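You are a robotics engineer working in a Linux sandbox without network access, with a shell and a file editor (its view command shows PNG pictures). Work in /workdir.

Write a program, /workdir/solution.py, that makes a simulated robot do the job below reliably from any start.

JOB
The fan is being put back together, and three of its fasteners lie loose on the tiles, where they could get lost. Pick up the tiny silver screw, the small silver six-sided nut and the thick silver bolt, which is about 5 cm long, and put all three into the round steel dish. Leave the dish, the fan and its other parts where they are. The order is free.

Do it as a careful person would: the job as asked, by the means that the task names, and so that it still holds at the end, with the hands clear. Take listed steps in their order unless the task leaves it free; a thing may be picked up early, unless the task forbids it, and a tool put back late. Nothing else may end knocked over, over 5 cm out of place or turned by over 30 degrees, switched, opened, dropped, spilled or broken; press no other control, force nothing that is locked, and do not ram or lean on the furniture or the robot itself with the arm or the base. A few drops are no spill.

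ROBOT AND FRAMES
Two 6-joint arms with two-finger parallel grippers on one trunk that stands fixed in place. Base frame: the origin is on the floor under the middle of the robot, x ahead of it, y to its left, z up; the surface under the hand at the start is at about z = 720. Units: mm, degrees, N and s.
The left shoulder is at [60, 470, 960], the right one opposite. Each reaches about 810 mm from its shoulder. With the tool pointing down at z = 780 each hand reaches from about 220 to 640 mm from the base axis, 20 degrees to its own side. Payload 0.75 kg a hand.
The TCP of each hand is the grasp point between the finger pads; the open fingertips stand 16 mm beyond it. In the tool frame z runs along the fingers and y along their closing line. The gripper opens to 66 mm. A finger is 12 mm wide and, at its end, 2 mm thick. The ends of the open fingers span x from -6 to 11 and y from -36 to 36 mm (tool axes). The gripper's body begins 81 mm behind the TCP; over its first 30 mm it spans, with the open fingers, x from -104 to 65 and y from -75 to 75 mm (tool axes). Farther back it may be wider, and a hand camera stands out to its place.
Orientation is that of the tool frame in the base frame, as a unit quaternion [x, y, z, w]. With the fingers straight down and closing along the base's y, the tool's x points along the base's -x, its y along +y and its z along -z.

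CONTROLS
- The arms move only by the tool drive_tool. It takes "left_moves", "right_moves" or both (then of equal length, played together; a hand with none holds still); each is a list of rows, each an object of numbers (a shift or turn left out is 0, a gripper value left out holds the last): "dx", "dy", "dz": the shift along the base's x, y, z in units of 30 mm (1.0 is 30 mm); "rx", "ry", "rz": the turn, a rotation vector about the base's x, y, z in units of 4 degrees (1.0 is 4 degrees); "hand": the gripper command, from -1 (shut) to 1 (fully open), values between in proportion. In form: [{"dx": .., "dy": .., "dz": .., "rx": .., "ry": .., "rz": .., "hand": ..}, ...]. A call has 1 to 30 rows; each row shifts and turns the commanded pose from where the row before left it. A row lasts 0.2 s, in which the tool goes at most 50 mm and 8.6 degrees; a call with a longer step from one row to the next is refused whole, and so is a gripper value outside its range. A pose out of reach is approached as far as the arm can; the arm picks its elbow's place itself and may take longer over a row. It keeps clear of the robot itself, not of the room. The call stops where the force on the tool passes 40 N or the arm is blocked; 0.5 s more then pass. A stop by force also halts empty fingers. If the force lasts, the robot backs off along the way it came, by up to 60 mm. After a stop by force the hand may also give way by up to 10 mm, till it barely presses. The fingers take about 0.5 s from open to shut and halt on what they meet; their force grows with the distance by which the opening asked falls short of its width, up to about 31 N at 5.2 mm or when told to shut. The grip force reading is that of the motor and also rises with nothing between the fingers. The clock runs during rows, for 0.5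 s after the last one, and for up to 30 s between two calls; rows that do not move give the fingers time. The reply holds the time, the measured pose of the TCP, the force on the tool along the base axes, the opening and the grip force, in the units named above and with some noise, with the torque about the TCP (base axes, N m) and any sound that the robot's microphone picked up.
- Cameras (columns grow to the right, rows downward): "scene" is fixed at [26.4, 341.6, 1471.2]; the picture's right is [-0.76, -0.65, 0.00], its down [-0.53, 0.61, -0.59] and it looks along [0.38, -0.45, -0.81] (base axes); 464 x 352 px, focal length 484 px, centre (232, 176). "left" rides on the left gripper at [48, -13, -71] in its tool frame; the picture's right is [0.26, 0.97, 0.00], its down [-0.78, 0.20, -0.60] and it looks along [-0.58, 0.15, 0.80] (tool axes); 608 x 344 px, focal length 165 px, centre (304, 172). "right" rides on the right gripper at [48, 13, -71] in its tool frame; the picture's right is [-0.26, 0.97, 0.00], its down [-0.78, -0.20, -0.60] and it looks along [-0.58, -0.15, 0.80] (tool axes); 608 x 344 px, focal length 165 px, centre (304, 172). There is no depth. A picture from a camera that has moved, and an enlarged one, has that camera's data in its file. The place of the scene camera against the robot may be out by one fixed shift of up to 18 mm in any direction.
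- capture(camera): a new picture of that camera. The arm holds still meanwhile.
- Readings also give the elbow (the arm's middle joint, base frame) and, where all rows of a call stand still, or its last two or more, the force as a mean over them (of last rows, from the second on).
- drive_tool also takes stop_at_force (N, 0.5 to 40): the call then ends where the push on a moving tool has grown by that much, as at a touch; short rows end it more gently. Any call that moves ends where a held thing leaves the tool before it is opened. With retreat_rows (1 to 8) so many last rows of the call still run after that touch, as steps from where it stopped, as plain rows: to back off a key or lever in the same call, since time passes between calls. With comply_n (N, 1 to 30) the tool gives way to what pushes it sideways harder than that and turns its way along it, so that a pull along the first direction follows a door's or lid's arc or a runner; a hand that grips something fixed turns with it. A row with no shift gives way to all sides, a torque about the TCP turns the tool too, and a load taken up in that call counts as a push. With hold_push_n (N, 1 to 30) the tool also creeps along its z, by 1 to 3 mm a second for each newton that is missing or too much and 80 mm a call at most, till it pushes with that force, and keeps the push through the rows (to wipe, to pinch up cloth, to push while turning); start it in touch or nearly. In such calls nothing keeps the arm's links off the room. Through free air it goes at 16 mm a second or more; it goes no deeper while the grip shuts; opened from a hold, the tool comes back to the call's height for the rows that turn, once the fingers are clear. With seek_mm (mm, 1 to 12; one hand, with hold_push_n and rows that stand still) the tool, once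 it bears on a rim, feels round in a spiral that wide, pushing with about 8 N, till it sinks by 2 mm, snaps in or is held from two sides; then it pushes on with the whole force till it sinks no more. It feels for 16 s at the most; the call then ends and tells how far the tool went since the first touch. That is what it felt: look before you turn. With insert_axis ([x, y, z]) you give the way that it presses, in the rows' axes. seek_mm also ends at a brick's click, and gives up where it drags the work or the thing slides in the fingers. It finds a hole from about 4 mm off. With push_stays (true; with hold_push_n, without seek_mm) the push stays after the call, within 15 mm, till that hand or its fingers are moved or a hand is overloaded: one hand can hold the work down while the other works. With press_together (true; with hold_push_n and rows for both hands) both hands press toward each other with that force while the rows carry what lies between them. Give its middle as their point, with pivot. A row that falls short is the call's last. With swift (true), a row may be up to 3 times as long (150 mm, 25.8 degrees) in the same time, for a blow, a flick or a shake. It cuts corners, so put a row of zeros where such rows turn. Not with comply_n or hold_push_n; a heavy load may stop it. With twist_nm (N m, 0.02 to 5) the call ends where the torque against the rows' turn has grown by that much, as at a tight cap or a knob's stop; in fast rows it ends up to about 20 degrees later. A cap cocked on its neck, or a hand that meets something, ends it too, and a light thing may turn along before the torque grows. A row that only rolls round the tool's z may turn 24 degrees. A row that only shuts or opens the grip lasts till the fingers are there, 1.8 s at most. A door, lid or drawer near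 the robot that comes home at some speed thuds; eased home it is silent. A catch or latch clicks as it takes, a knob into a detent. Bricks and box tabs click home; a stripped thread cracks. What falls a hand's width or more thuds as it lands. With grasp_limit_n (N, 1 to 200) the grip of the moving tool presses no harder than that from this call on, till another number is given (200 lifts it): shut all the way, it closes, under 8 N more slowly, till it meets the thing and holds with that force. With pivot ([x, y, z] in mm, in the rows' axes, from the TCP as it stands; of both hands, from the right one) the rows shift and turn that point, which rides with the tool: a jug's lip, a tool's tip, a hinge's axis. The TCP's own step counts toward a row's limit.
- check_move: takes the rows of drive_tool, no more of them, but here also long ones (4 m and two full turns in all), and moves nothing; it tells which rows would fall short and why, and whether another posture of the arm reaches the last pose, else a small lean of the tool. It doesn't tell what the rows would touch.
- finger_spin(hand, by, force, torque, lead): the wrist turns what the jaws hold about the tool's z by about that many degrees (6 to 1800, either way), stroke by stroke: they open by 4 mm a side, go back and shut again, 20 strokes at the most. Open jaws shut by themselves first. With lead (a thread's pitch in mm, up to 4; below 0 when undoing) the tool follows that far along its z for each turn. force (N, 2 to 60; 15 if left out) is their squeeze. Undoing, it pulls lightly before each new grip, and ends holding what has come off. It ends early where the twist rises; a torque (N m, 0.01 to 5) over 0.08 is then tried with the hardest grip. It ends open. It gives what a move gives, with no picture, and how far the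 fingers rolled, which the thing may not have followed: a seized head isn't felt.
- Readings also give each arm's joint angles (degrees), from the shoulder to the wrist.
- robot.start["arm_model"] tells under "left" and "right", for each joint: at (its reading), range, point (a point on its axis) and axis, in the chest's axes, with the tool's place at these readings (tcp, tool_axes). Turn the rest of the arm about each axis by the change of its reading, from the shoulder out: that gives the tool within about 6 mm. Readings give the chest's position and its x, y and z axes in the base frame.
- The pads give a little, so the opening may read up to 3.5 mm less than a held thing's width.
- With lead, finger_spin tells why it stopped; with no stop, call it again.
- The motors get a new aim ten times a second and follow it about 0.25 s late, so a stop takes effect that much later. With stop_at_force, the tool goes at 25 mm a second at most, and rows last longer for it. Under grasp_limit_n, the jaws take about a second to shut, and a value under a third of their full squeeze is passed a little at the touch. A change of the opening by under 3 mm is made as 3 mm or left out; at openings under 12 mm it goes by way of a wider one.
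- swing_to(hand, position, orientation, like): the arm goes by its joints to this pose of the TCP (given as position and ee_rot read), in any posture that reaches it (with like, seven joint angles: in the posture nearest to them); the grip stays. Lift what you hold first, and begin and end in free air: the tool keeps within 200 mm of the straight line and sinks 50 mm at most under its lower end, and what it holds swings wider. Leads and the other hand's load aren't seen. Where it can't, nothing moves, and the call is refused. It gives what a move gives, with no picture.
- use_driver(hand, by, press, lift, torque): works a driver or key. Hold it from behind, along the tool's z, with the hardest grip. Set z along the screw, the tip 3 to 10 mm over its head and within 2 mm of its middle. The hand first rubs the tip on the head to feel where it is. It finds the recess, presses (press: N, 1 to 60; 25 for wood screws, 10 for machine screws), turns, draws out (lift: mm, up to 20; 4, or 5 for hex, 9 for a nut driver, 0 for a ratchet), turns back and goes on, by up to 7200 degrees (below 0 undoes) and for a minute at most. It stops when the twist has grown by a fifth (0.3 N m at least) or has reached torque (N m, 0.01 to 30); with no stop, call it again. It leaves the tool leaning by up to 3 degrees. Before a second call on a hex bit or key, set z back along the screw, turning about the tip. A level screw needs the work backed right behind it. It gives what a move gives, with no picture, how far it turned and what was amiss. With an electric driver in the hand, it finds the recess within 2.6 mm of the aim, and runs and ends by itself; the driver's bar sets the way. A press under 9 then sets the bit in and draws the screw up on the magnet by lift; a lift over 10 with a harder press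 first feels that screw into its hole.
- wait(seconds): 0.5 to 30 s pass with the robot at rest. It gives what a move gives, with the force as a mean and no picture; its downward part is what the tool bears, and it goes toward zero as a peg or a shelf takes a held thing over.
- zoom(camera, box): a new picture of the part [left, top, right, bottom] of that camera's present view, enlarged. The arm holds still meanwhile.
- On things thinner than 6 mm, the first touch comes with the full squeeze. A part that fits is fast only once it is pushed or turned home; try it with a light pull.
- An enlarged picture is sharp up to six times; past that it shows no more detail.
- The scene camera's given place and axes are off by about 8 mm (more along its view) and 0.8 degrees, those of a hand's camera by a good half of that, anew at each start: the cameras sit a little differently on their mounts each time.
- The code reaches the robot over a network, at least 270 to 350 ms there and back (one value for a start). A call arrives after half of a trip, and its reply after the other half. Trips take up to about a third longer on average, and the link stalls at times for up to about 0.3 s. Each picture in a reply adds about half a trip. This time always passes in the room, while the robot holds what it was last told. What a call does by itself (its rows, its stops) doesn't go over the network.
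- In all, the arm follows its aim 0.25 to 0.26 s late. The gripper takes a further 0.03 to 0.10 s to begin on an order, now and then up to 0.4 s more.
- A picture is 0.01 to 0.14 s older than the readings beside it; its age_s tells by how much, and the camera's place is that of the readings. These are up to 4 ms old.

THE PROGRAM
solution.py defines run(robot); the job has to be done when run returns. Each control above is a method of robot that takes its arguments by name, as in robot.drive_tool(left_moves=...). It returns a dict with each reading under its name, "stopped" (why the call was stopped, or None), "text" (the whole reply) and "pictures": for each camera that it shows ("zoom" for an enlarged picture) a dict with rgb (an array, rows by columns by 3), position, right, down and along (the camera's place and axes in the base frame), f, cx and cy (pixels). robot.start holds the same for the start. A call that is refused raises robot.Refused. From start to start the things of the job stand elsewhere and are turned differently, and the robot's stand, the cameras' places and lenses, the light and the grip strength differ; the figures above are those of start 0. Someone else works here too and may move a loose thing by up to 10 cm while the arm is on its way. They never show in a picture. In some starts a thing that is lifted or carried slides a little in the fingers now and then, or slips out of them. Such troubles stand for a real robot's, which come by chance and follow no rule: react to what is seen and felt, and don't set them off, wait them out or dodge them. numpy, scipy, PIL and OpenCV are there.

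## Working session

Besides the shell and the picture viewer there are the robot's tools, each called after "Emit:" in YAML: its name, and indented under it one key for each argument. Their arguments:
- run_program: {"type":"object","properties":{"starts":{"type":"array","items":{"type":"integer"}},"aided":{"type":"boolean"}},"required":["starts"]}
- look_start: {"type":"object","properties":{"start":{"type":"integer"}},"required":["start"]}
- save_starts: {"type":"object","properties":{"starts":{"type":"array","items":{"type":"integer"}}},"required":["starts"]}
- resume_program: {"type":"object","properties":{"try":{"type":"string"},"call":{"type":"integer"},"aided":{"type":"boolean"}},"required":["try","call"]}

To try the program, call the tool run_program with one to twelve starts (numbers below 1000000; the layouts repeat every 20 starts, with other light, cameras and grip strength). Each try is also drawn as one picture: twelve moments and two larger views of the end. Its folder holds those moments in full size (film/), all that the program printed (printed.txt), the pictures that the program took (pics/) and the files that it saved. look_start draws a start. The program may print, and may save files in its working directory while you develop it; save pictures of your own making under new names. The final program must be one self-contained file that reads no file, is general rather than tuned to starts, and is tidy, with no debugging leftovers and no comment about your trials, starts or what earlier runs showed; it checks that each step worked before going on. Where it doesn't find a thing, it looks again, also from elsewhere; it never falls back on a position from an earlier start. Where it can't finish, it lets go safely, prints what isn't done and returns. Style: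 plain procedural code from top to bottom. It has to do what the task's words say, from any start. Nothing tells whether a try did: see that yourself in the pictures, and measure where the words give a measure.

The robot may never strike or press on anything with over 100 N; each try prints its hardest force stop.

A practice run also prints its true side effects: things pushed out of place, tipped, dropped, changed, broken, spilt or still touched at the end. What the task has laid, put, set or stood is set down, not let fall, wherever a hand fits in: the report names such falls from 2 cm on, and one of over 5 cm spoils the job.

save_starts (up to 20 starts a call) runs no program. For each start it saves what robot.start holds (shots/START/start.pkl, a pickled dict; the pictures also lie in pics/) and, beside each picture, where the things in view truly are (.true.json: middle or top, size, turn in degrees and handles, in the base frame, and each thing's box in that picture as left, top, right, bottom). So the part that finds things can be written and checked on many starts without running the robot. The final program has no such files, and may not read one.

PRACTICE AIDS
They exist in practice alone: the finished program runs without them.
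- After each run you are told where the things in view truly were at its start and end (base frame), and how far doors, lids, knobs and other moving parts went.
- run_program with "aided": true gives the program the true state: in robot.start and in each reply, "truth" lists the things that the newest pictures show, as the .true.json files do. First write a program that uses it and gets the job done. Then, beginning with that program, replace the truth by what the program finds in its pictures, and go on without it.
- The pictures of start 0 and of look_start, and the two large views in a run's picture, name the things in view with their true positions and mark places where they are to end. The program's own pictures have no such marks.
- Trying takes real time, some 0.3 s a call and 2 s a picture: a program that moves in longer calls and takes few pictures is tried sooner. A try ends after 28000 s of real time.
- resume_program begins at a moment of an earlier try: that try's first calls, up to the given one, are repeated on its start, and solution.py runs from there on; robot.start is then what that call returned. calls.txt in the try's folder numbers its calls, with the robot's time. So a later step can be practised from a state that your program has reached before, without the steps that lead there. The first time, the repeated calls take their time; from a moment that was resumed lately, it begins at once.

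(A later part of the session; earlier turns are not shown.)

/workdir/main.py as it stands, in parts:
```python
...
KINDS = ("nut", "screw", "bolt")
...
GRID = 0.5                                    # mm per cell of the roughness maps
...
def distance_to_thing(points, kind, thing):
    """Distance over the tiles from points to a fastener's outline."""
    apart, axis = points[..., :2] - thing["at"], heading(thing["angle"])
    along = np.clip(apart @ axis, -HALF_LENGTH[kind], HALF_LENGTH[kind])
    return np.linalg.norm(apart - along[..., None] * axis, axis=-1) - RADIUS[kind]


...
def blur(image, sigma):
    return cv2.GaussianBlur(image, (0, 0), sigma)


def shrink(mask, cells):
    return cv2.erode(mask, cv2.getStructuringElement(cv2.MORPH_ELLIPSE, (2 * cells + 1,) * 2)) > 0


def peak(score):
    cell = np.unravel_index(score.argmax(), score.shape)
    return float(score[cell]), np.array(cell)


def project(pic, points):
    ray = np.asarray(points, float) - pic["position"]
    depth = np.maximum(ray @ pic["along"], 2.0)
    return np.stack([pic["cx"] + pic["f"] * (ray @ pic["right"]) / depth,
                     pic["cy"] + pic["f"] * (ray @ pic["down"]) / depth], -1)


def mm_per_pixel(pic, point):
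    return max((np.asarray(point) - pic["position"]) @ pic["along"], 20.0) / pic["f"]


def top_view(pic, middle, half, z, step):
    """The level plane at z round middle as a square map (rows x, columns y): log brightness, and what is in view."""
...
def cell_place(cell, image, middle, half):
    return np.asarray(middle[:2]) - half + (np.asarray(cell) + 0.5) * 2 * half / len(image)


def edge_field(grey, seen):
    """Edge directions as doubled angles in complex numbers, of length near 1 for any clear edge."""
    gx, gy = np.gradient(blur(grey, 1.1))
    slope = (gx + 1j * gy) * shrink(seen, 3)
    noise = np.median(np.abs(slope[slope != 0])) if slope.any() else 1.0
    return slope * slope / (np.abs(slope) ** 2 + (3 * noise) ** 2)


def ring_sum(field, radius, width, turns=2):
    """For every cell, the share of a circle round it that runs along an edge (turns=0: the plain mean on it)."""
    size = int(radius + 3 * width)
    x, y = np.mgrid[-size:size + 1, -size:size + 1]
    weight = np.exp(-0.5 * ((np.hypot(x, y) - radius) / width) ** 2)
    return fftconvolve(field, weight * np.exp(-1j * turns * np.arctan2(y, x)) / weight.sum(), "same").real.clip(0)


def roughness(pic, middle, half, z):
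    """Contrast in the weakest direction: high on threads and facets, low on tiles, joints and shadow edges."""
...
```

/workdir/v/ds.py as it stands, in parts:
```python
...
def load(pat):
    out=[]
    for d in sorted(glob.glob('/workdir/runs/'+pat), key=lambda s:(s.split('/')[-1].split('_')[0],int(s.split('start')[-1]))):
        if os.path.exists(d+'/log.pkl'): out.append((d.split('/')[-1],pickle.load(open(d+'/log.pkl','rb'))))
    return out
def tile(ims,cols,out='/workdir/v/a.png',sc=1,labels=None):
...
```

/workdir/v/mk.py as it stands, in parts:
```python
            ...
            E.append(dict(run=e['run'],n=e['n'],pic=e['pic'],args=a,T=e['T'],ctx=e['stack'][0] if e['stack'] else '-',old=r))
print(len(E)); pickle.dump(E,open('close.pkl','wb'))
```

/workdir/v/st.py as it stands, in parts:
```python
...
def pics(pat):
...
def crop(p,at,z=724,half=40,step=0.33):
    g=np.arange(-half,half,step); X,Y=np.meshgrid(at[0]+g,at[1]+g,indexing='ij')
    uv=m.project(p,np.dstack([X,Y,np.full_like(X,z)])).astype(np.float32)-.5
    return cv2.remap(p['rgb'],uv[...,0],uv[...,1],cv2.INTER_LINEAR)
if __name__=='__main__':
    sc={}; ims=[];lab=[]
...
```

View /workdir/v/a.png

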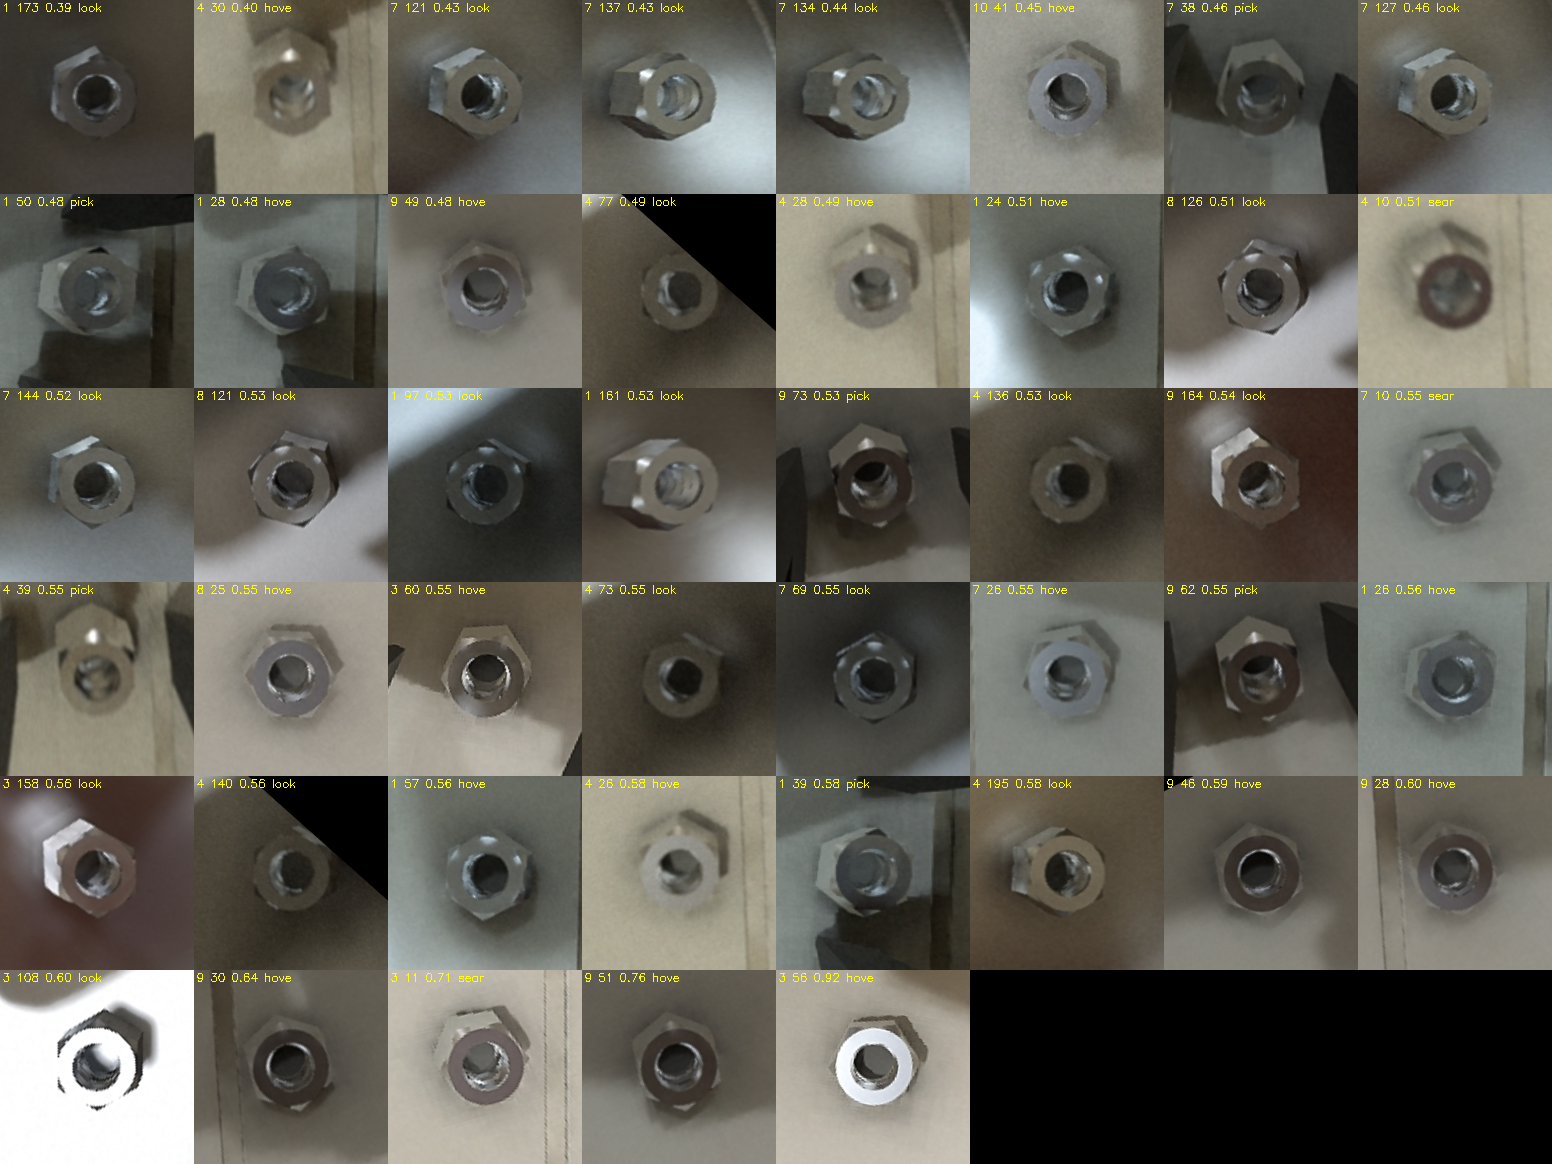

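```bash
cd /workdir/v && cat > p2.py <<'EOF'
from st import *
from main import *
ROD_PARTS = {
 "screw": ([(2.5, 6.5, -2.5, 2.5), (-2, 2.5, -1.5, 1.5), (-6, -2, -1.5, 1.5)],
           [(-7, 0, 4, 8), (-7, 0, -8, -4), (0, 8, 5.5, 9), (0, 8, -9, -5.5), (9, 13, -4, 4), (-13, -9, -4, 4)]),
 "bolt": ([(-22, -11, -3.5, 3.5), (-11, 0, -3.5, 3.5), (0, 11, -3.5, 3.5), (11, 22, -3.5, 3.5)],
          [(-16, 0, 6, 10), (-16, 0, -10, -6), (0, 16, 6, 10), (0, 16, -10, -6), (25.5, 30, -4, 4), (-30, -25.5, -4, 4)]),
}
def rod(kind, rough, middle, half, WB=.5, WS=.5):
    size, pad = len(rough), int(32 / GRID)
    ticks = np.arange(-pad, size + pad) - (size - 1) / 2
    along, across = np.meshgrid(ticks, ticks, indexing="ij")
    best = {"score": -9.0, "angle": 0.0}
    for offsets in (np.arange(0, 360, 15) if kind=='screw' else np.arange(0,180,7.5), np.arange(-8, 9, 2)):
        for angle in best["angle"] + np.radians(offsets):
            cells = (along + 1j * across) * np.exp(1j * angle) + (size - 1) / 2 * (1 + 1j)
            turned = cv2.remap(rough, cells.imag.astype(np.float32), cells.real.astype(np.float32), cv2.INTER_LINEAR, borderValue=0.4)
            S = cv2.integral(turned)
            def mean(box):
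                a,b,c,d=(pad+int(round(v/GRID)) for v in box)
                return (S[b:b+size,d:d+size]-S[a:a+size,d:d+size]-S[b:b+size,c:c+size]+S[a:a+size,c:c+size])/((b-a)*(d-c))
            body, around = (np.array([mean(b) for b in boxes]) for boxes in ROD_PARTS[kind])
            score, cell = peak((1-WB)*body.mean(0)+WB*body.min(0) - (1-WS)*around.mean(0) - WS*around.max(0))
            if score > best["score"]:
                at=cells[pad+cell[0],pad+cell[1]]
                best = {"score": score, "at": cell_place([at.real,at.imag], rough, middle, half), "angle": angle,'parts':(body[:,cell[0],cell[1]],around[:,cell[0],cell[1]])}
    return best
def nut(pic, middle, half, table):
    step = max(0.22, 0.6 * mm_per_pixel(pic, [*middle[:2], table]))
    grey,seen=top_view(pic, middle, half, table + 6.5, step)
    field = edge_field(grey,seen)
    fits = []
    for scale in (0.82, 0.9, 0.97, 1.04,1.11):
        hole, face, chamfer = (radius * scale / step for radius in (3.95, 5.15, 6.35))
        a,b,c=ring_sum(field, hole, 1.0) , ring_sum(field, chamfer, 1.0), ring_sum(field, face, 0.7)
        s,cell=peak(np.sqrt(a*b) - 0.6 * c)
        fits.append((s,cell,scale,[x[tuple(cell)] for x in (a,b,c)]))
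    score, cell,scale,abc = max(fits, key=lambda fit: fit[0])
    at=cell_place(cell, field, middle, half)
    r=np.arange(0,14,.25)*scale; th=np.radians(np.arange(0,360,5))
    P=np.dstack([at[0]+r[:,None]*np.cos(th),at[1]+r[:,None]*np.sin(th),np.full((len(r),len(th)),table+6.5)])
    uv=project(pic,P).astype(np.float32)-.5
    pol=np.log(cv2.remap(blur(pic['rgb'].astype(np.float32),.7),uv[...,0],uv[...,1],cv2.INTER_LINEAR,borderMode=cv2.BORDER_REPLICATE)+25)
    return {"score": score, "at": at, "angle": 0,'scale':scale,'abc':abc,'pol':pol}
def label(e,k,at):
    return k in e['T'] and np.linalg.norm(at-e['T'][k][:2])<(45 if e['ctx']=='search' else 25)
def work(e):
    mid,half,tab=e['args']; pic=e['pic']; out={'nut':nut(pic,mid,half+8,tab)}
    found={}
    if out['nut']['score']>.38 and label(e,'nut',out['nut']['at']): found['nut']=out['nut']
    for kind in('bolt','screw'):
        height, low, high = (6.0, 0.007, 0.016) if kind == "bolt" else (3.5, 0.009, 0.024)
        weak, clear = roughness(pic, mid, half+8, tab + height)
        places = cell_place(np.moveaxis(np.indices(weak.shape), 0, -1), weak, mid, half+8)
        rough = np.where(clear, np.clip((weak - low) / (high - low), 0, 1), 0.4).astype(np.float32)
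        for other, thing in found.items():
            rough[distance_to_thing(places, other, thing) < 2.5]=.1
        out[kind]=r=rod(kind,rough,mid,half+8)
        if r['score']>.45 and label(e,kind,r['at']): found[kind]=r
    return out
if __name__=='__main__':
    from multiprocessing import Pool
    cv2.setNumThreads(1)
    E=pickle.load(open('close.pkl','rb'))
    R=Pool(2).map(work,E); pickle.dump(R,open('res.pkl','wb'))
EOF
time python3 p2.py; cat > e2.py <<'EOF'
from p2 import *
E=pickle.load(open('close.pkl','rb')); R=pickle.load(open('res.pkl','rb'))
ims=[];lab=[]
for k in KINDS:
    T=[];F=[]
    for e,r in zip(E,R):
        r=r[k]
        if label(e,k,r['at']) and k in e['old']:
            if np.linalg.norm(r['at']-e['args'][0])<25: T.append((r['score'],e,r))
        elif not label(e,k,r['at']): F.append((r['score'],e,r))
    T.sort(key=lambda x:x[0]); F.sort(key=lambda x:-x[0])
    print(k,len(T),'true',[int(x[0]*100) for x in T[:25]],'med',int(100*T[len(T)//2][0]),'\n false',[int(x[0]*100) for x in F[:25]])
    for s,e,r in T[:8]+F[:8]:
        ims.append(crop(e['pic'],r['at'],e['args'][2]+4,32,.33)); lab.append('%s %d %s %.2f %s %s'%(e['run'][9:],e['n'],k,s,e['ctx'][:4],r.get('scale','')))
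tile(ims,8,labels=lab)
EOF
python3 e2.py
```

```text
nut 67 true [40, 42, 45, 45, 45, 46, 48, 48, 48, 48, 48, 50, 50, 51, 51, 51, 51, 53, 53, 53, 54, 55, 55, 56, 56] med 60 
 false [64, 62, 62, 62, 61, 61, 61, 58, 58, 56, 55, 55, 53, 52, 52, 51, 50, 48, 48, 48, 47, 46, 46, 45, 44]
screw 47 true [69, 74, 77, 80, 83, 83, 87, 87, 90, 90, 90, 91, 91, 92, 93, 93, 94, 94, 95, 95, 96, 96, 96, 97, 97] med 97 
 false [87, 83, 82, 80, 80, 78, 77, 77, 77, 76, 76, 75, 74, 74, 73, 73, 72, 72, 71, 70, 69, 68, 68, 68, 67]
bolt 70 true [43, 56, 57, 60, 63, 63, 66, 67, 67, 68, 68, 68, 69, 69, 69, 69, 70, 70, 70, 71, 71, 72, 72, 72, 72] med 76 
 false [45, 45, 44, 44, 44, 43, 43, 42, 42, 41, 41, 41, 41, 40, 40, 40, 40, 40, 40, 40, 39, 38, 38, 38, 38]
real	2m10.953s
user	3m52.248s
sys	0m13.574s
```

View /workdir/v/a.png

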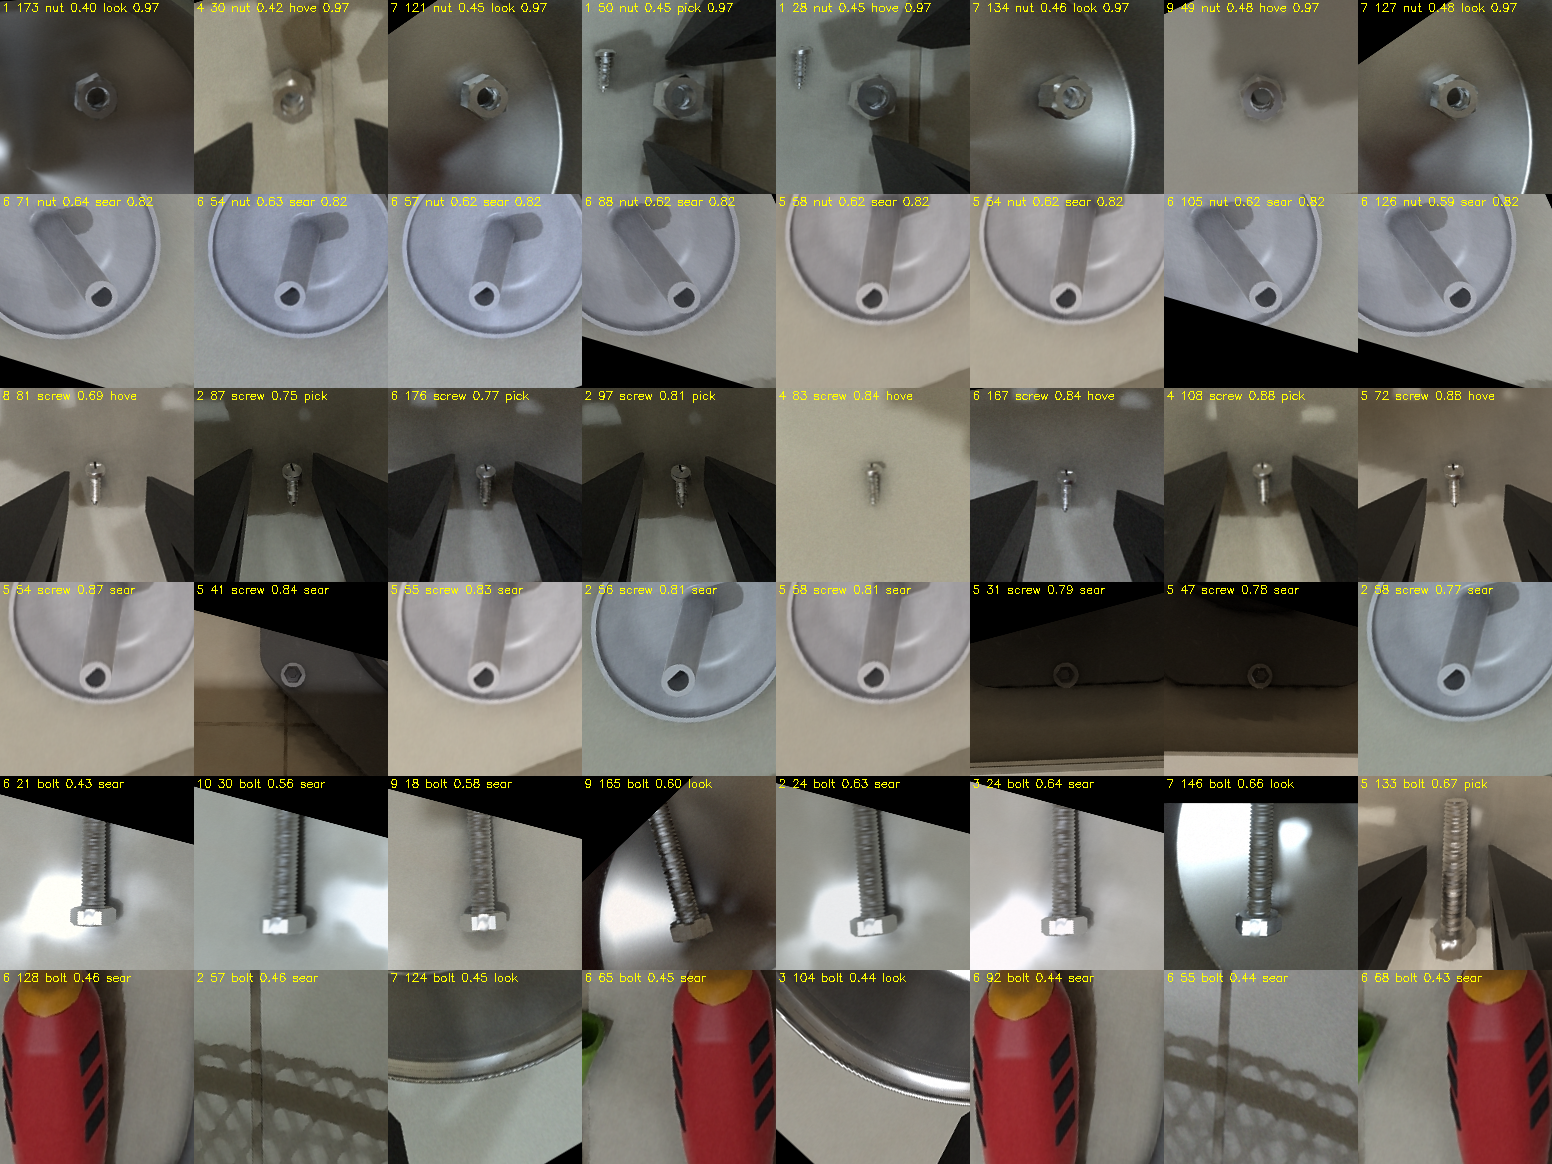

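```bash
cd /workdir/v && cat > e3.py <<'EOF'
from p2 import *
E=pickle.load(open('close.pkl','rb')); R=pickle.load(open('res.pkl','rb'))
sel=[('8',81),('2',87),('4',83),('4',11),('2',131),('5',54),('5',41),('2',56),('5',31),('6',78),('3',159),('2',127)]
ims=[];lab=[]
rows=[[] for _ in range(5)]
for run,n in sel:
    for e,r in zip(E,R):
        if e['run'][9:]==run and e['n']==n:
            at=r['screw']['at']; pic=e['pic']; z=e['args'][2]+3.5
            step = max(0.2, 0.8 * mm_per_pixel(pic, [*at, z]))
            grey,seen=top_view(pic,at,14,z,step)
            gx, gy = np.gradient(blur(grey, 1.0))
            def ws(s):
                xx, xy, yy = (blur(p, s / step) for p in (gx * gx, gx * gy, gy * gy))
                h=np.hypot((xx - yy) / 2, xy)
                return np.sqrt(np.maximum((xx + yy) / 2 - h, 0)),np.sqrt((xx + yy) / 2 + h)
            w,s=ws(.9); w2,s2=ws(.6)
            def im(x): return cv2.resize((np.clip(x,0,1)*255).astype(np.uint8),(128,128))
            rows[0].append(cv2.resize(crop(pic,at,z,14,.2),(128,128)))
            rows[1].append(im((w-.009)/.015)); rows[2].append(im((w2-.007)/.013)); rows[3].append(im((w*w/s-.005)/.01)); rows[4].append(im((w2-.2*s2-.005)/.01))
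            lab.append('%s %d %.2f'%(run,n,r['screw']['score']))
tile(sum(rows,[]),len(rows[0]),labels=lab+['']*100)
EOF
python3 e3.py
```

```text
(no output)
```

View /workdir/v/a.png

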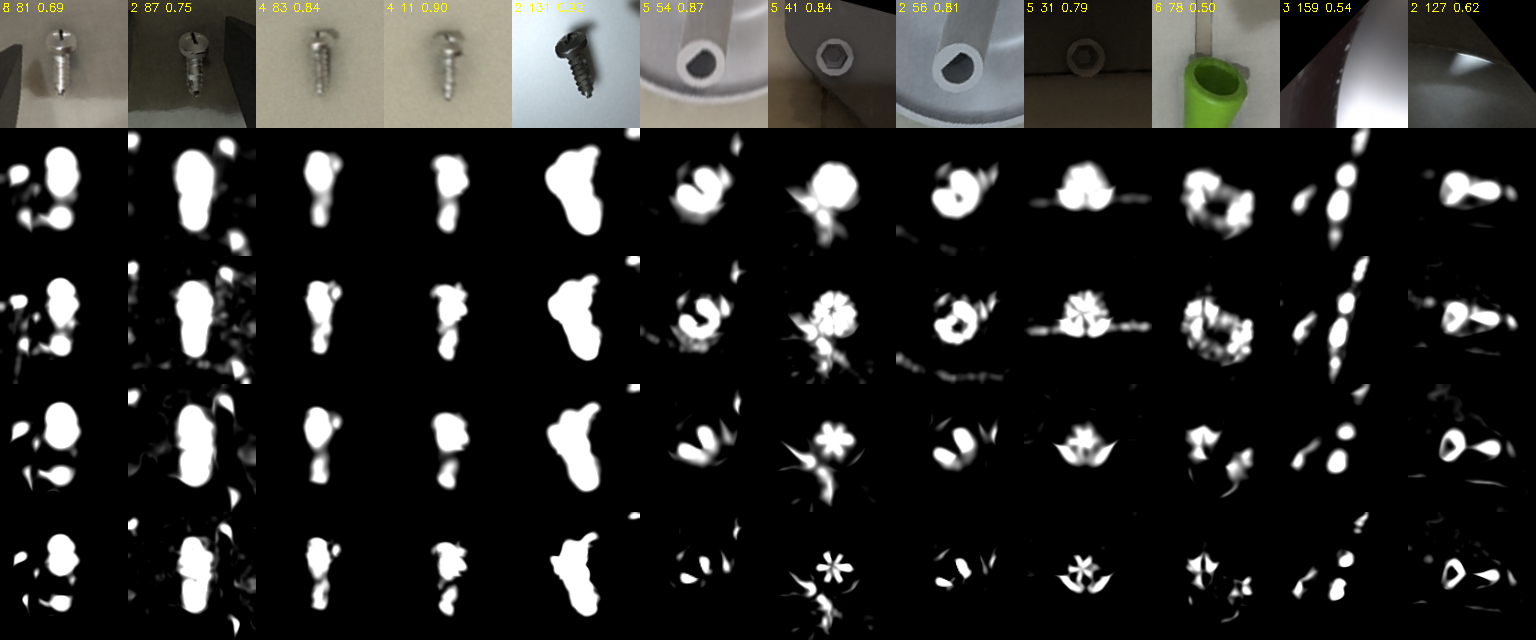

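```bash
cd /workdir/v && cat > e4.py <<'EOF'
from p2 import *
import p2
E=pickle.load(open('close.pkl','rb')); R=pickle.load(open('res.pkl','rb'))
def rough2(pic,mid,half,z,sig,k):
    step = max(0.2, 0.8 * mm_per_pixel(pic, [*mid, z]))
    grey,seen=top_view(pic,mid,half,z,step)
    gx, gy = np.gradient(blur(grey, 1.0))
    xx, xy, yy = (blur(p, sig / step) for p in (gx * gx, gx * gy, gy * gy))
    h=np.hypot((xx - yy) / 2, xy)
    w=np.sqrt(np.maximum((xx + yy) / 2 - h, 0))-k*np.sqrt((xx + yy) / 2 + h)
    size = (int(round(2 * half / GRID)),) * 2
    clear = shrink(seen, int(2.0 / step)).astype(np.uint8)
    return cv2.resize(w, size, interpolation=cv2.INTER_AREA), cv2.resize(clear, size, interpolation=cv2.INTER_NEAREST) > 0
def sel(k,lo):
    out=[]
    for e,r in zip(E,R):
        at=r[k]['at']
        if label(e,k,at) and k in e['old']:
            if np.linalg.norm(at-e['args'][0])<25: out.append((1,e,r))
        elif not label(e,k,at) and r[k]['score']>lo: out.append((0,e,r))
    return out
def one(a):
    (ok,e,r),(k,sig,kk,lo,hi,parts)=a
    if parts: p2.ROD_PARTS[k]=parts
    at=r[k]['at']; half=20 if k=='screw' else 40
    w,clear=rough2(e['pic'],at,half,e['args'][2]+(3.5 if k=='screw' else 6),sig,kk)
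    rough=np.where(clear,np.clip((w-lo)/(hi-lo),0,1),.4).astype(np.float32)
    places = cell_place(np.moveaxis(np.indices(w.shape), 0, -1), w, at, half)
    for o in KINDS:
        if o!=k and o!='screw' and r[o]['score']>.42 and label(e,o,r[o]['at']): rough[distance_to_thing(places,o,r[o])<2.5]=.1
    x=rod(k,rough,at,half); return ok,x['score'],e['run'][9:]+'/%d'%e['n'],np.degrees(x['angle']),e['ctx']
if __name__=='__main__':
  from multiprocessing import Pool
  cv2.setNumThreads(1); P=Pool(2)
  A=([(3, 7, -2.5, 2.5), (-6.5, 3, -1.5, 1.5), (-7, -3.5, -1.5, 1.5)],
           [(-7, 0, 3.5, 7.5), (-7, 0, -7.5, -3.5), (0, 8, 5.5, 9), (0, 8, -9, -5.5), (9.5, 13, -4, 4), (-13, -9.5, -4, 4)])
  for v in [('screw',.6,.2,.005,.015,A),('screw',.6,.2,.003,.010,A),('screw',.6,.25,.002,.008,A),('screw',.75,.3,.002,.008,A),('screw',.6,.3,.001,.006,A),
          ('bolt',.6,.2,.003,.010,None),('bolt',.9,.1,.005,.012,None),('bolt',.9,0,.007,.016,None)]:
    X=P.map(one,[(s,v) for s in sel(v[0],.5 if v[0]=='screw' else .33)])
    T=sorted((s,n) for ok,s,n,*_ in X if ok); F=sorted(((s,n) for ok,s,n,*_ in X if not ok),reverse=True)
    print(v[:5],'\n T',*['%d(%s)'%(s*100,n) for s,n in T[:8]],'med %.2f'%T[len(T)//2][0],'\n F',*['%d(%s)'%(s*100,n) for s,n in F[:8]])
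    print(' angle err',np.sort([abs((a-(180 if v[0]=='screw' else 0)+180)%360-180) if v[0]=='screw' else abs((a+90)%180-90) for ok,s,n,a,c in X if ok and c in('hover','pick_up')])[-8:])
EOF
time python3 e4.py
cat > e5.py <<'EOF'
from p2 import *
E=pickle.load(open('close.pkl','rb')); R=pickle.load(open('res.pkl','rb'))
out=[]
for e,r in zip(E,R):
    r=r['nut']; ok=label(e,'nut',r['at'])
    if r['score']<.25: continue
    p=r['pol']; face=p[18:24]; mu=face.mean((0,1))
    d=np.linalg.norm(p-mu,axis=2)
    sd=np.percentile(d[18:24],75); di=np.median(d[9:14].max(0)); do=np.median(d[26:32].max(0))
    sat=np.abs(mu-mu.mean()).max()
    out.append((ok,r['score'],r['scale'],sd,di,do,min(di,do)/(sd+.01),sat,e['run'][9:]+'/%d'%e['n']))
for ok in(1,0):
    X=[o for o in out if o[0]==ok]
    print(ok,len(X),'scales',np.unique([o[2] for o in X],return_counts=True))
    X.sort(key=lambda o:o[6]*(1 if ok else -1))
    for o in [o for o in X if ok or o[2]>.85][:16]: print('  %.2f sc %.2f sd %.3f di %.2f do %.2f ratio %.1f sat %.2f %s'%o[1:])
EOF
python3 e5.py
```

```text
('screw', 0.6, 0.2, 0.005, 0.015) 
 T 54(8/81) 55(4/97) 60(4/108) 68(4/140) 68(6/165) 70(6/176) 71(4/135) 72(6/167) med 0.92 
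 F 58(3/166) 57(6/256) 57(1/176) 56(7/149) 55(7/136) 55(1/175) 50(1/177) 49(5/165)
 angle err [  6.   6.   7.   8.  11. 180. 180. 180.]
('screw', 0.6, 0.2, 0.003, 0.01) 
 T 53(4/97) 57(4/108) 59(8/81) 62(6/176) 62(6/165) 70(6/167) 70(2/87) 71(2/97) med 0.95 
 F 68(1/175) 65(1/176) 63(5/165) 59(2/57) 57(3/107) 57(2/60) 57(1/154) 56(1/177)
 angle err [  4.   6.   8.   8.   9.   9.  17. 180.]
('screw', 0.6, 0.25, 0.002, 0.008) 
 T 41(4/97) 50(6/165) 50(8/81) 51(4/108) 52(6/176) 59(6/167) 66(2/87) 67(4/140) med 0.89 
 F 66(1/175) 62(5/165) 62(1/176) 58(1/177) 56(2/57) 55(3/18) 55(6/90) 55(7/149)
 angle err [  6.   7.   8.   9.  11.  17. 176. 178.]
('screw', 0.75, 0.3, 0.002, 0.008) 
 T 38(4/97) 44(6/165) 48(6/176) 50(4/108) 51(8/81) 55(6/167) 58(4/140) 60(4/135) med 0.88 
 F 69(1/175) 65(2/57) 64(1/176) 60(2/60) 60(1/177) 59(6/85) 58(5/165) 58(6/123)
 angle err [  7.   8.   8.   8.   9.  13.  19. 180.]
('screw', 0.6, 0.3, 0.001, 0.006) 
 T 28(4/97) 34(6/165) 39(6/176) 41(6/167) 42(4/108) 44(8/81) 54(4/87) 56(2/97) med 0.77 
 F 59(5/165) 57(1/175) 56(1/176) 55(3/166) 55(7/149) 55(6/90) 53(1/177) 53(3/18)
 angle err [  8.  13.  13.  19.  19.  84. 178. 180.]
('bolt', 0.6, 0.2, 0.003, 0.01) 
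 T 37(6/21) 48(10/30) 50(2/24) 51(9/18) 54(3/24) 56(7/146) 56(6/26) 59(9/165) med 0.73 
 F 32(2/57) 27(2/61) 25(2/59) 21(7/136) 19(6/53) 17(6/55) 17(6/59) 16(6/146)
 angle err [5.5 5.5 5.5 5.5 5.5 5.5 7.5 7.5]
('bolt', 0.9, 0.1, 0.005, 0.012) 
 T 44(6/21) 56(10/30) 56(9/165) 57(9/18) 62(2/24) 64(3/24) 65(7/146) 67(5/166) med 0.76 
 F 52(2/61) 49(2/57) 46(2/59) 41(6/53) 41(6/55) 34(6/59) 33(7/124) 33(9/167)
 angle err [4.  4.  4.  5.5 5.5 5.5 7.5 7.5]
('bolt', 0.9, 0, 0.007, 0.016) 
 T 44(6/21) 55(10/30) 56(9/18) 58(9/165) 63(2/24) 63(3/24) 66(7/146) 67(5/133) med 0.76 
 F 50(2/61) 50(3/104) 47(3/107) 46(6/103) 46(6/128) 45(2/59) 45(1/152) 45(7/124)
 angle err [4.  4.  4.  5.5 5.5 7.5 7.5 7.5]
1 124 scales (array([0.8, 0.9, 1. , 1. ]), array([ 1,  2, 89, 32]))
  0.69 sc 0.97 sd 0.634 di 0.89 do 0.44 ratio 0.7 sat 0.00 3/58
  0.48 sc 0.97 sd 0.354 di 0.51 do 0.28 ratio 0.8 sat 0.03 9/49
  0.45 sc 0.97 sd 0.186 di 0.21 do 0.51 ratio 1.0 sat 0.03 1/50
  0.58 sc 0.97 sd 0.354 di 0.39 do 0.77 ratio 1.1 sat 0.01 1/39
  0.49 sc 0.97 sd 0.155 di 0.85 do 0.19 ratio 1.2 sat 0.03 10/41
  0.45 sc 0.97 sd 0.249 di 0.35 do 0.68 ratio 1.3 sat 0.01 1/28
  0.26 sc 0.82 sd 0.155 di 0.23 do 0.62 ratio 1.4 sat 0.06 9/11
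  0.74 sc 0.97 sd 0.342 di 0.56 do 0.77 ratio 1.6 sat 0.07 8/27
  0.61 sc 0.97 sd 0.294 di 0.54 do 0.53 ratio 1.7 sat 0.05 9/28
  0.33 sc 0.97 sd 0.399 di 0.84 do 0.73 ratio 1.8 sat 0.03 8/72
  0.54 sc 0.97 sd 0.114 di 0.76 do 0.23 ratio 1.8 sat 0.04 7/26
  0.68 sc 0.97 sd 0.170 di 0.34 do 0.60 ratio 1.9 sat 0.01 1/59
  0.54 sc 0.97 sd 0.239 di 0.83 do 0.49 ratio 2.0 sat 0.07 3/60
  0.57 sc 1.04 sd 0.368 di 1.17 do 0.75 ratio 2.0 sat 0.03 8/67
  0.68 sc 1.04 sd 0.557 di 1.17 do 1.15 ratio 2.0 sat 0.02 9/107
  0.53 sc 1.04 sd 0.149 di 1.01 do 0.32 ratio 2.0 sat 0.02 1/24
0 116 scales (array([0.8, 0.9, 1. , 1. , 1.1]), array([53, 18, 23,  7, 15]))
  0.56 sc 0.90 sd 0.022 di 1.52 do 0.32 ratio 10.0 sat 0.05 2/56
  0.51 sc 1.11 sd 0.309 di 1.20 do 1.07 ratio 3.4 sat 0.35 6/65
  0.52 sc 1.11 sd 0.332 di 1.15 do 1.07 ratio 3.1 sat 0.37 6/73
  0.53 sc 1.11 sd 0.360 di 1.17 do 1.11 ratio 3.0 sat 0.39 6/68
  0.53 sc 1.11 sd 0.355 di 1.02 do 1.11 ratio 2.8 sat 0.38 6/129
  0.47 sc 1.11 sd 0.339 di 0.97 do 1.09 ratio 2.8 sat 0.39 6/84
  0.30 sc 1.11 sd 0.430 di 1.27 do 0.81 ratio 1.8 sat 0.34 6/97
  0.48 sc 1.04 sd 0.584 di 1.01 do 1.11 ratio 1.7 sat 0.43 6/146
  0.49 sc 0.97 sd 0.589 di 0.97 do 1.07 ratio 1.6 sat 0.44 6/122
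  0.27 sc 1.11 sd 0.339 di 0.68 do 0.56 ratio 1.6 sat 0.06 9/139
  0.48 sc 0.97 sd 0.583 di 0.93 do 1.06 ratio 1.6 sat 0.43 6/141
  0.45 sc 0.97 sd 0.653 di 1.01 do 1.11 ratio 1.5 sat 0.43 6/125
  0.32 sc 1.11 sd 0.183 di 0.86 do 0.29 ratio 1.5 sat 0.03 9/18
  0.40 sc 0.97 sd 0.573 di 0.87 do 1.05 ratio 1.5 sat 0.42 6/103
  0.44 sc 0.97 sd 0.609 di 0.92 do 1.05 ratio 1.5 sat 0.40 6/90
  0.46 sc 0.97 sd 0.555 di 0.82 do 1.09 ratio 1.5 sat 0.40 6/87
real	0m41.832s
user	1m14.117s
sys	0m1.884s
```

```bash
cd /workdir/v && cat > e6.py <<'EOF'
from st import *
want={('6',182),('6',180),('3',75),('7',100),('2',103),('10',28),('3',8),('6',8),('2',22),('9',27),('7',77),('4',82)}
ims=[];lab=[]
for e in pics('008_*'):
    if (e['run'][9:],e['n']) in want:
        name,a,r=e['calls'][0]; im=e['pic']['rgb'].copy()
        th=np.linspace(0,6.283,60)
        for R,z in((73,761),(62.5,734)):
            uv=m.project(e['pic'],np.c_[r[1][0]+R*np.cos(th),r[1][1]+R*np.sin(th),0*th+z])
            for u,v in uv: cv2.circle(im,(int(u),int(v)),1,(255,0,0),-1)
        ims.append(im); lab.append('%s %d %.2f'%(e['run'][9:],e['n'],r[0]))
tile(ims,3,labels=lab,sc=.85)
EOF
python3 e6.py; sed -n '/> pick_up/,/missed/p' ../runs/008_start1/trace.txt | head -48 | cut -c1-200
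```

```text
 28  48.4 > pick_up (left, nut)
 28  48.4   > touch_down (left, 720.00)
 29  51.0     z aim 735.8 [464.1 189.9 751.9] F [-1.9  1.2  5.9] gap 27.9
 30  52.0     z aim 733.3 [463.7 190.1 749.9] F [-3.7  2.9  4.6] gap 27.9
 31  53.0     z aim 730.8 [463.8 190.1 748.7] F [-3.5  1.9  5.9] gap 27.9
 32  54.0     z aim 728.3 [462.9 190.9 744.9] F [-9.6  6.1  4.9] gap 27.9
 33  55.1     z aim 725.8 [463.6 190.4 743.7] F [-2.9  4.   4.4] gap 27.9
 34  56.1     z aim 723.3 [463.9 190.3 740.6] F [-2.9  2.1  5.3] gap 27.9
 35  57.2     z aim 720.8 [464.6 189.8 739.6] F [ 2.1 -1.5  5. ] gap 27.9
 36  58.2     z aim 718.3 [463.6 190.3 736.6] F [-4.6  4.3  6.5] gap 28.2
 37  59.3     z aim 715.8 [463.8 190.2 736.6] F [-6.9  6.3 10.4] gap 28.2
 38  60.4     z aim 713.3 [464.  190.2 736.5] F [-1.9  2.6 13.4] gap 28.8
 38  60.4   touch_down  -> 720.32  
 39  60.4   find_fasteners (pic, [464.5 185.6], 32, 720.32) -> {nut:0.58@[464.9 185.2]/23, screw:0.92@[454.7 161.3]/177}  
 39  60.4   miss (left, nut) -> [2.4 2.1]  
 40  65.1   approach (left, [464.9 185.2 740.3  76.5   0.    0. ]) -> None err [ 1.1 -0.5  2.7 -0.2  1.2  0.2] 
 40  65.1   > touch_down (left, 720.00)
 41  66.6     z aim 733.1 [466.6 187.2 749. ] F [-5.3  3.6  4.8] gap 27.9
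 42  67.7     z aim 730.6 [466.2 187.1 747. ] F [-8.3  5.1  5.3] gap 27.9
 43  68.8     z aim 728.1 [466.3 187.  744.6] F [-5.6  4.1  4.9] gap 27.9
 44  69.8     z aim 725.6 [466.5 187.2 742.1] F [-6.6  3.8  5.9] gap 27.9
 45  70.9     z aim 723.1 [466.5 187.1 740.5] F [-7.9  4.5  4.8] gap 27.9
 46  71.9     z aim 720.6 [466.2 187.2 737.7] F [-6.8  5.2  4.4] gap 27.9
 47  72.9     z aim 718.1 [466.3 187.6 736.4] F [-12.5   9.6   9.3] gap 28.2
 48  74.0     z aim 715.6 [466.5 187.6 736.3] F [-13.2  10.7  11.9] gap 28.5
 49  75.0     z aim 713.1 [466.7 187.5 736.3] F [-9.4  7.6 15.6] gap 29.1
 49  75.0   touch_down  -> 720.04  
 50  75.0   find_fasteners (pic, [464.9 185.2], 32, 720.04) -> {nut:0.48@[464. 186.]/14, screw:0.95@[455.2 161.4]/180}  
 50  75.0   miss (left, nut) -> [0.2 2.1]  
 51  77.1   STOP time: 77.1 | left_position: [465.6, 186.5, 736.4] | left_ee_rot: [-0.616, 0.787, 0.009, 0.006] | left_ft_force: [-2.6, 2.0, -0.5] | left_mean force: [-10.44, 8.19, 17.13] | left_ft_to
 51  77.1   set_gap (left, 0.00) -> None gap 18.9 
 51  77.1   !! pick_up the fingers missed the nut
 61 101.8 > pick_up (left, nut)
 61 101.8   > touch_down (left, 720.00)
 62 104.5     z aim 721.5 [463.5 189.2 750.1] F [-8.9  6.2  5.4] gap 27.9
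 63 105.5     z aim 719.0 [463.3 189.4 747.3] F [-8.7  7.2  4.1] gap 27.9
 64 106.5     z aim 716.5 [463.  189.6 743.6] F [-10.3   7.6   5. ] gap 27.9
 65 107.5     z aim 714.0 [463.3 189.1 741.5] F [-9.2  7.2  6. ] gap 27.9
 66 108.6     z aim 711.5 [463.1 189.3 739.2] F [-9.7  7.2  5.8] gap 27.9
 67 109.7     z aim 709.0 [463.3 189.  737.4] F [-8.4  6.   5.6] gap 27.9
 68 110.7     z aim 706.5 [463.6 188.8 737.4] F [-4.2  3.9  8.4] gap 28.2
 69 111.8     z aim 704.0 [463.8 188.7 737.3] F [-2.4  2.  11.2] gap 28.5
 69 111.8   touch_down  -> 720.48  
 70 111.8   find_fasteners (pic, [463.3 185.9], 32, 720.48) -> {nut:0.62@[463.5 185. ]/28, screw:0.94@[454.5 161.7]/171}  
 70 111.8   miss (left, nut) -> [1.7 2. ]  
 71 114.2   set_gap (left, 0.00) -> None gap 12.3 
 72 116.7 pick_up  -> 720.48  
 72 116.7 > put_in_dish (left, nut, 720.48)
```

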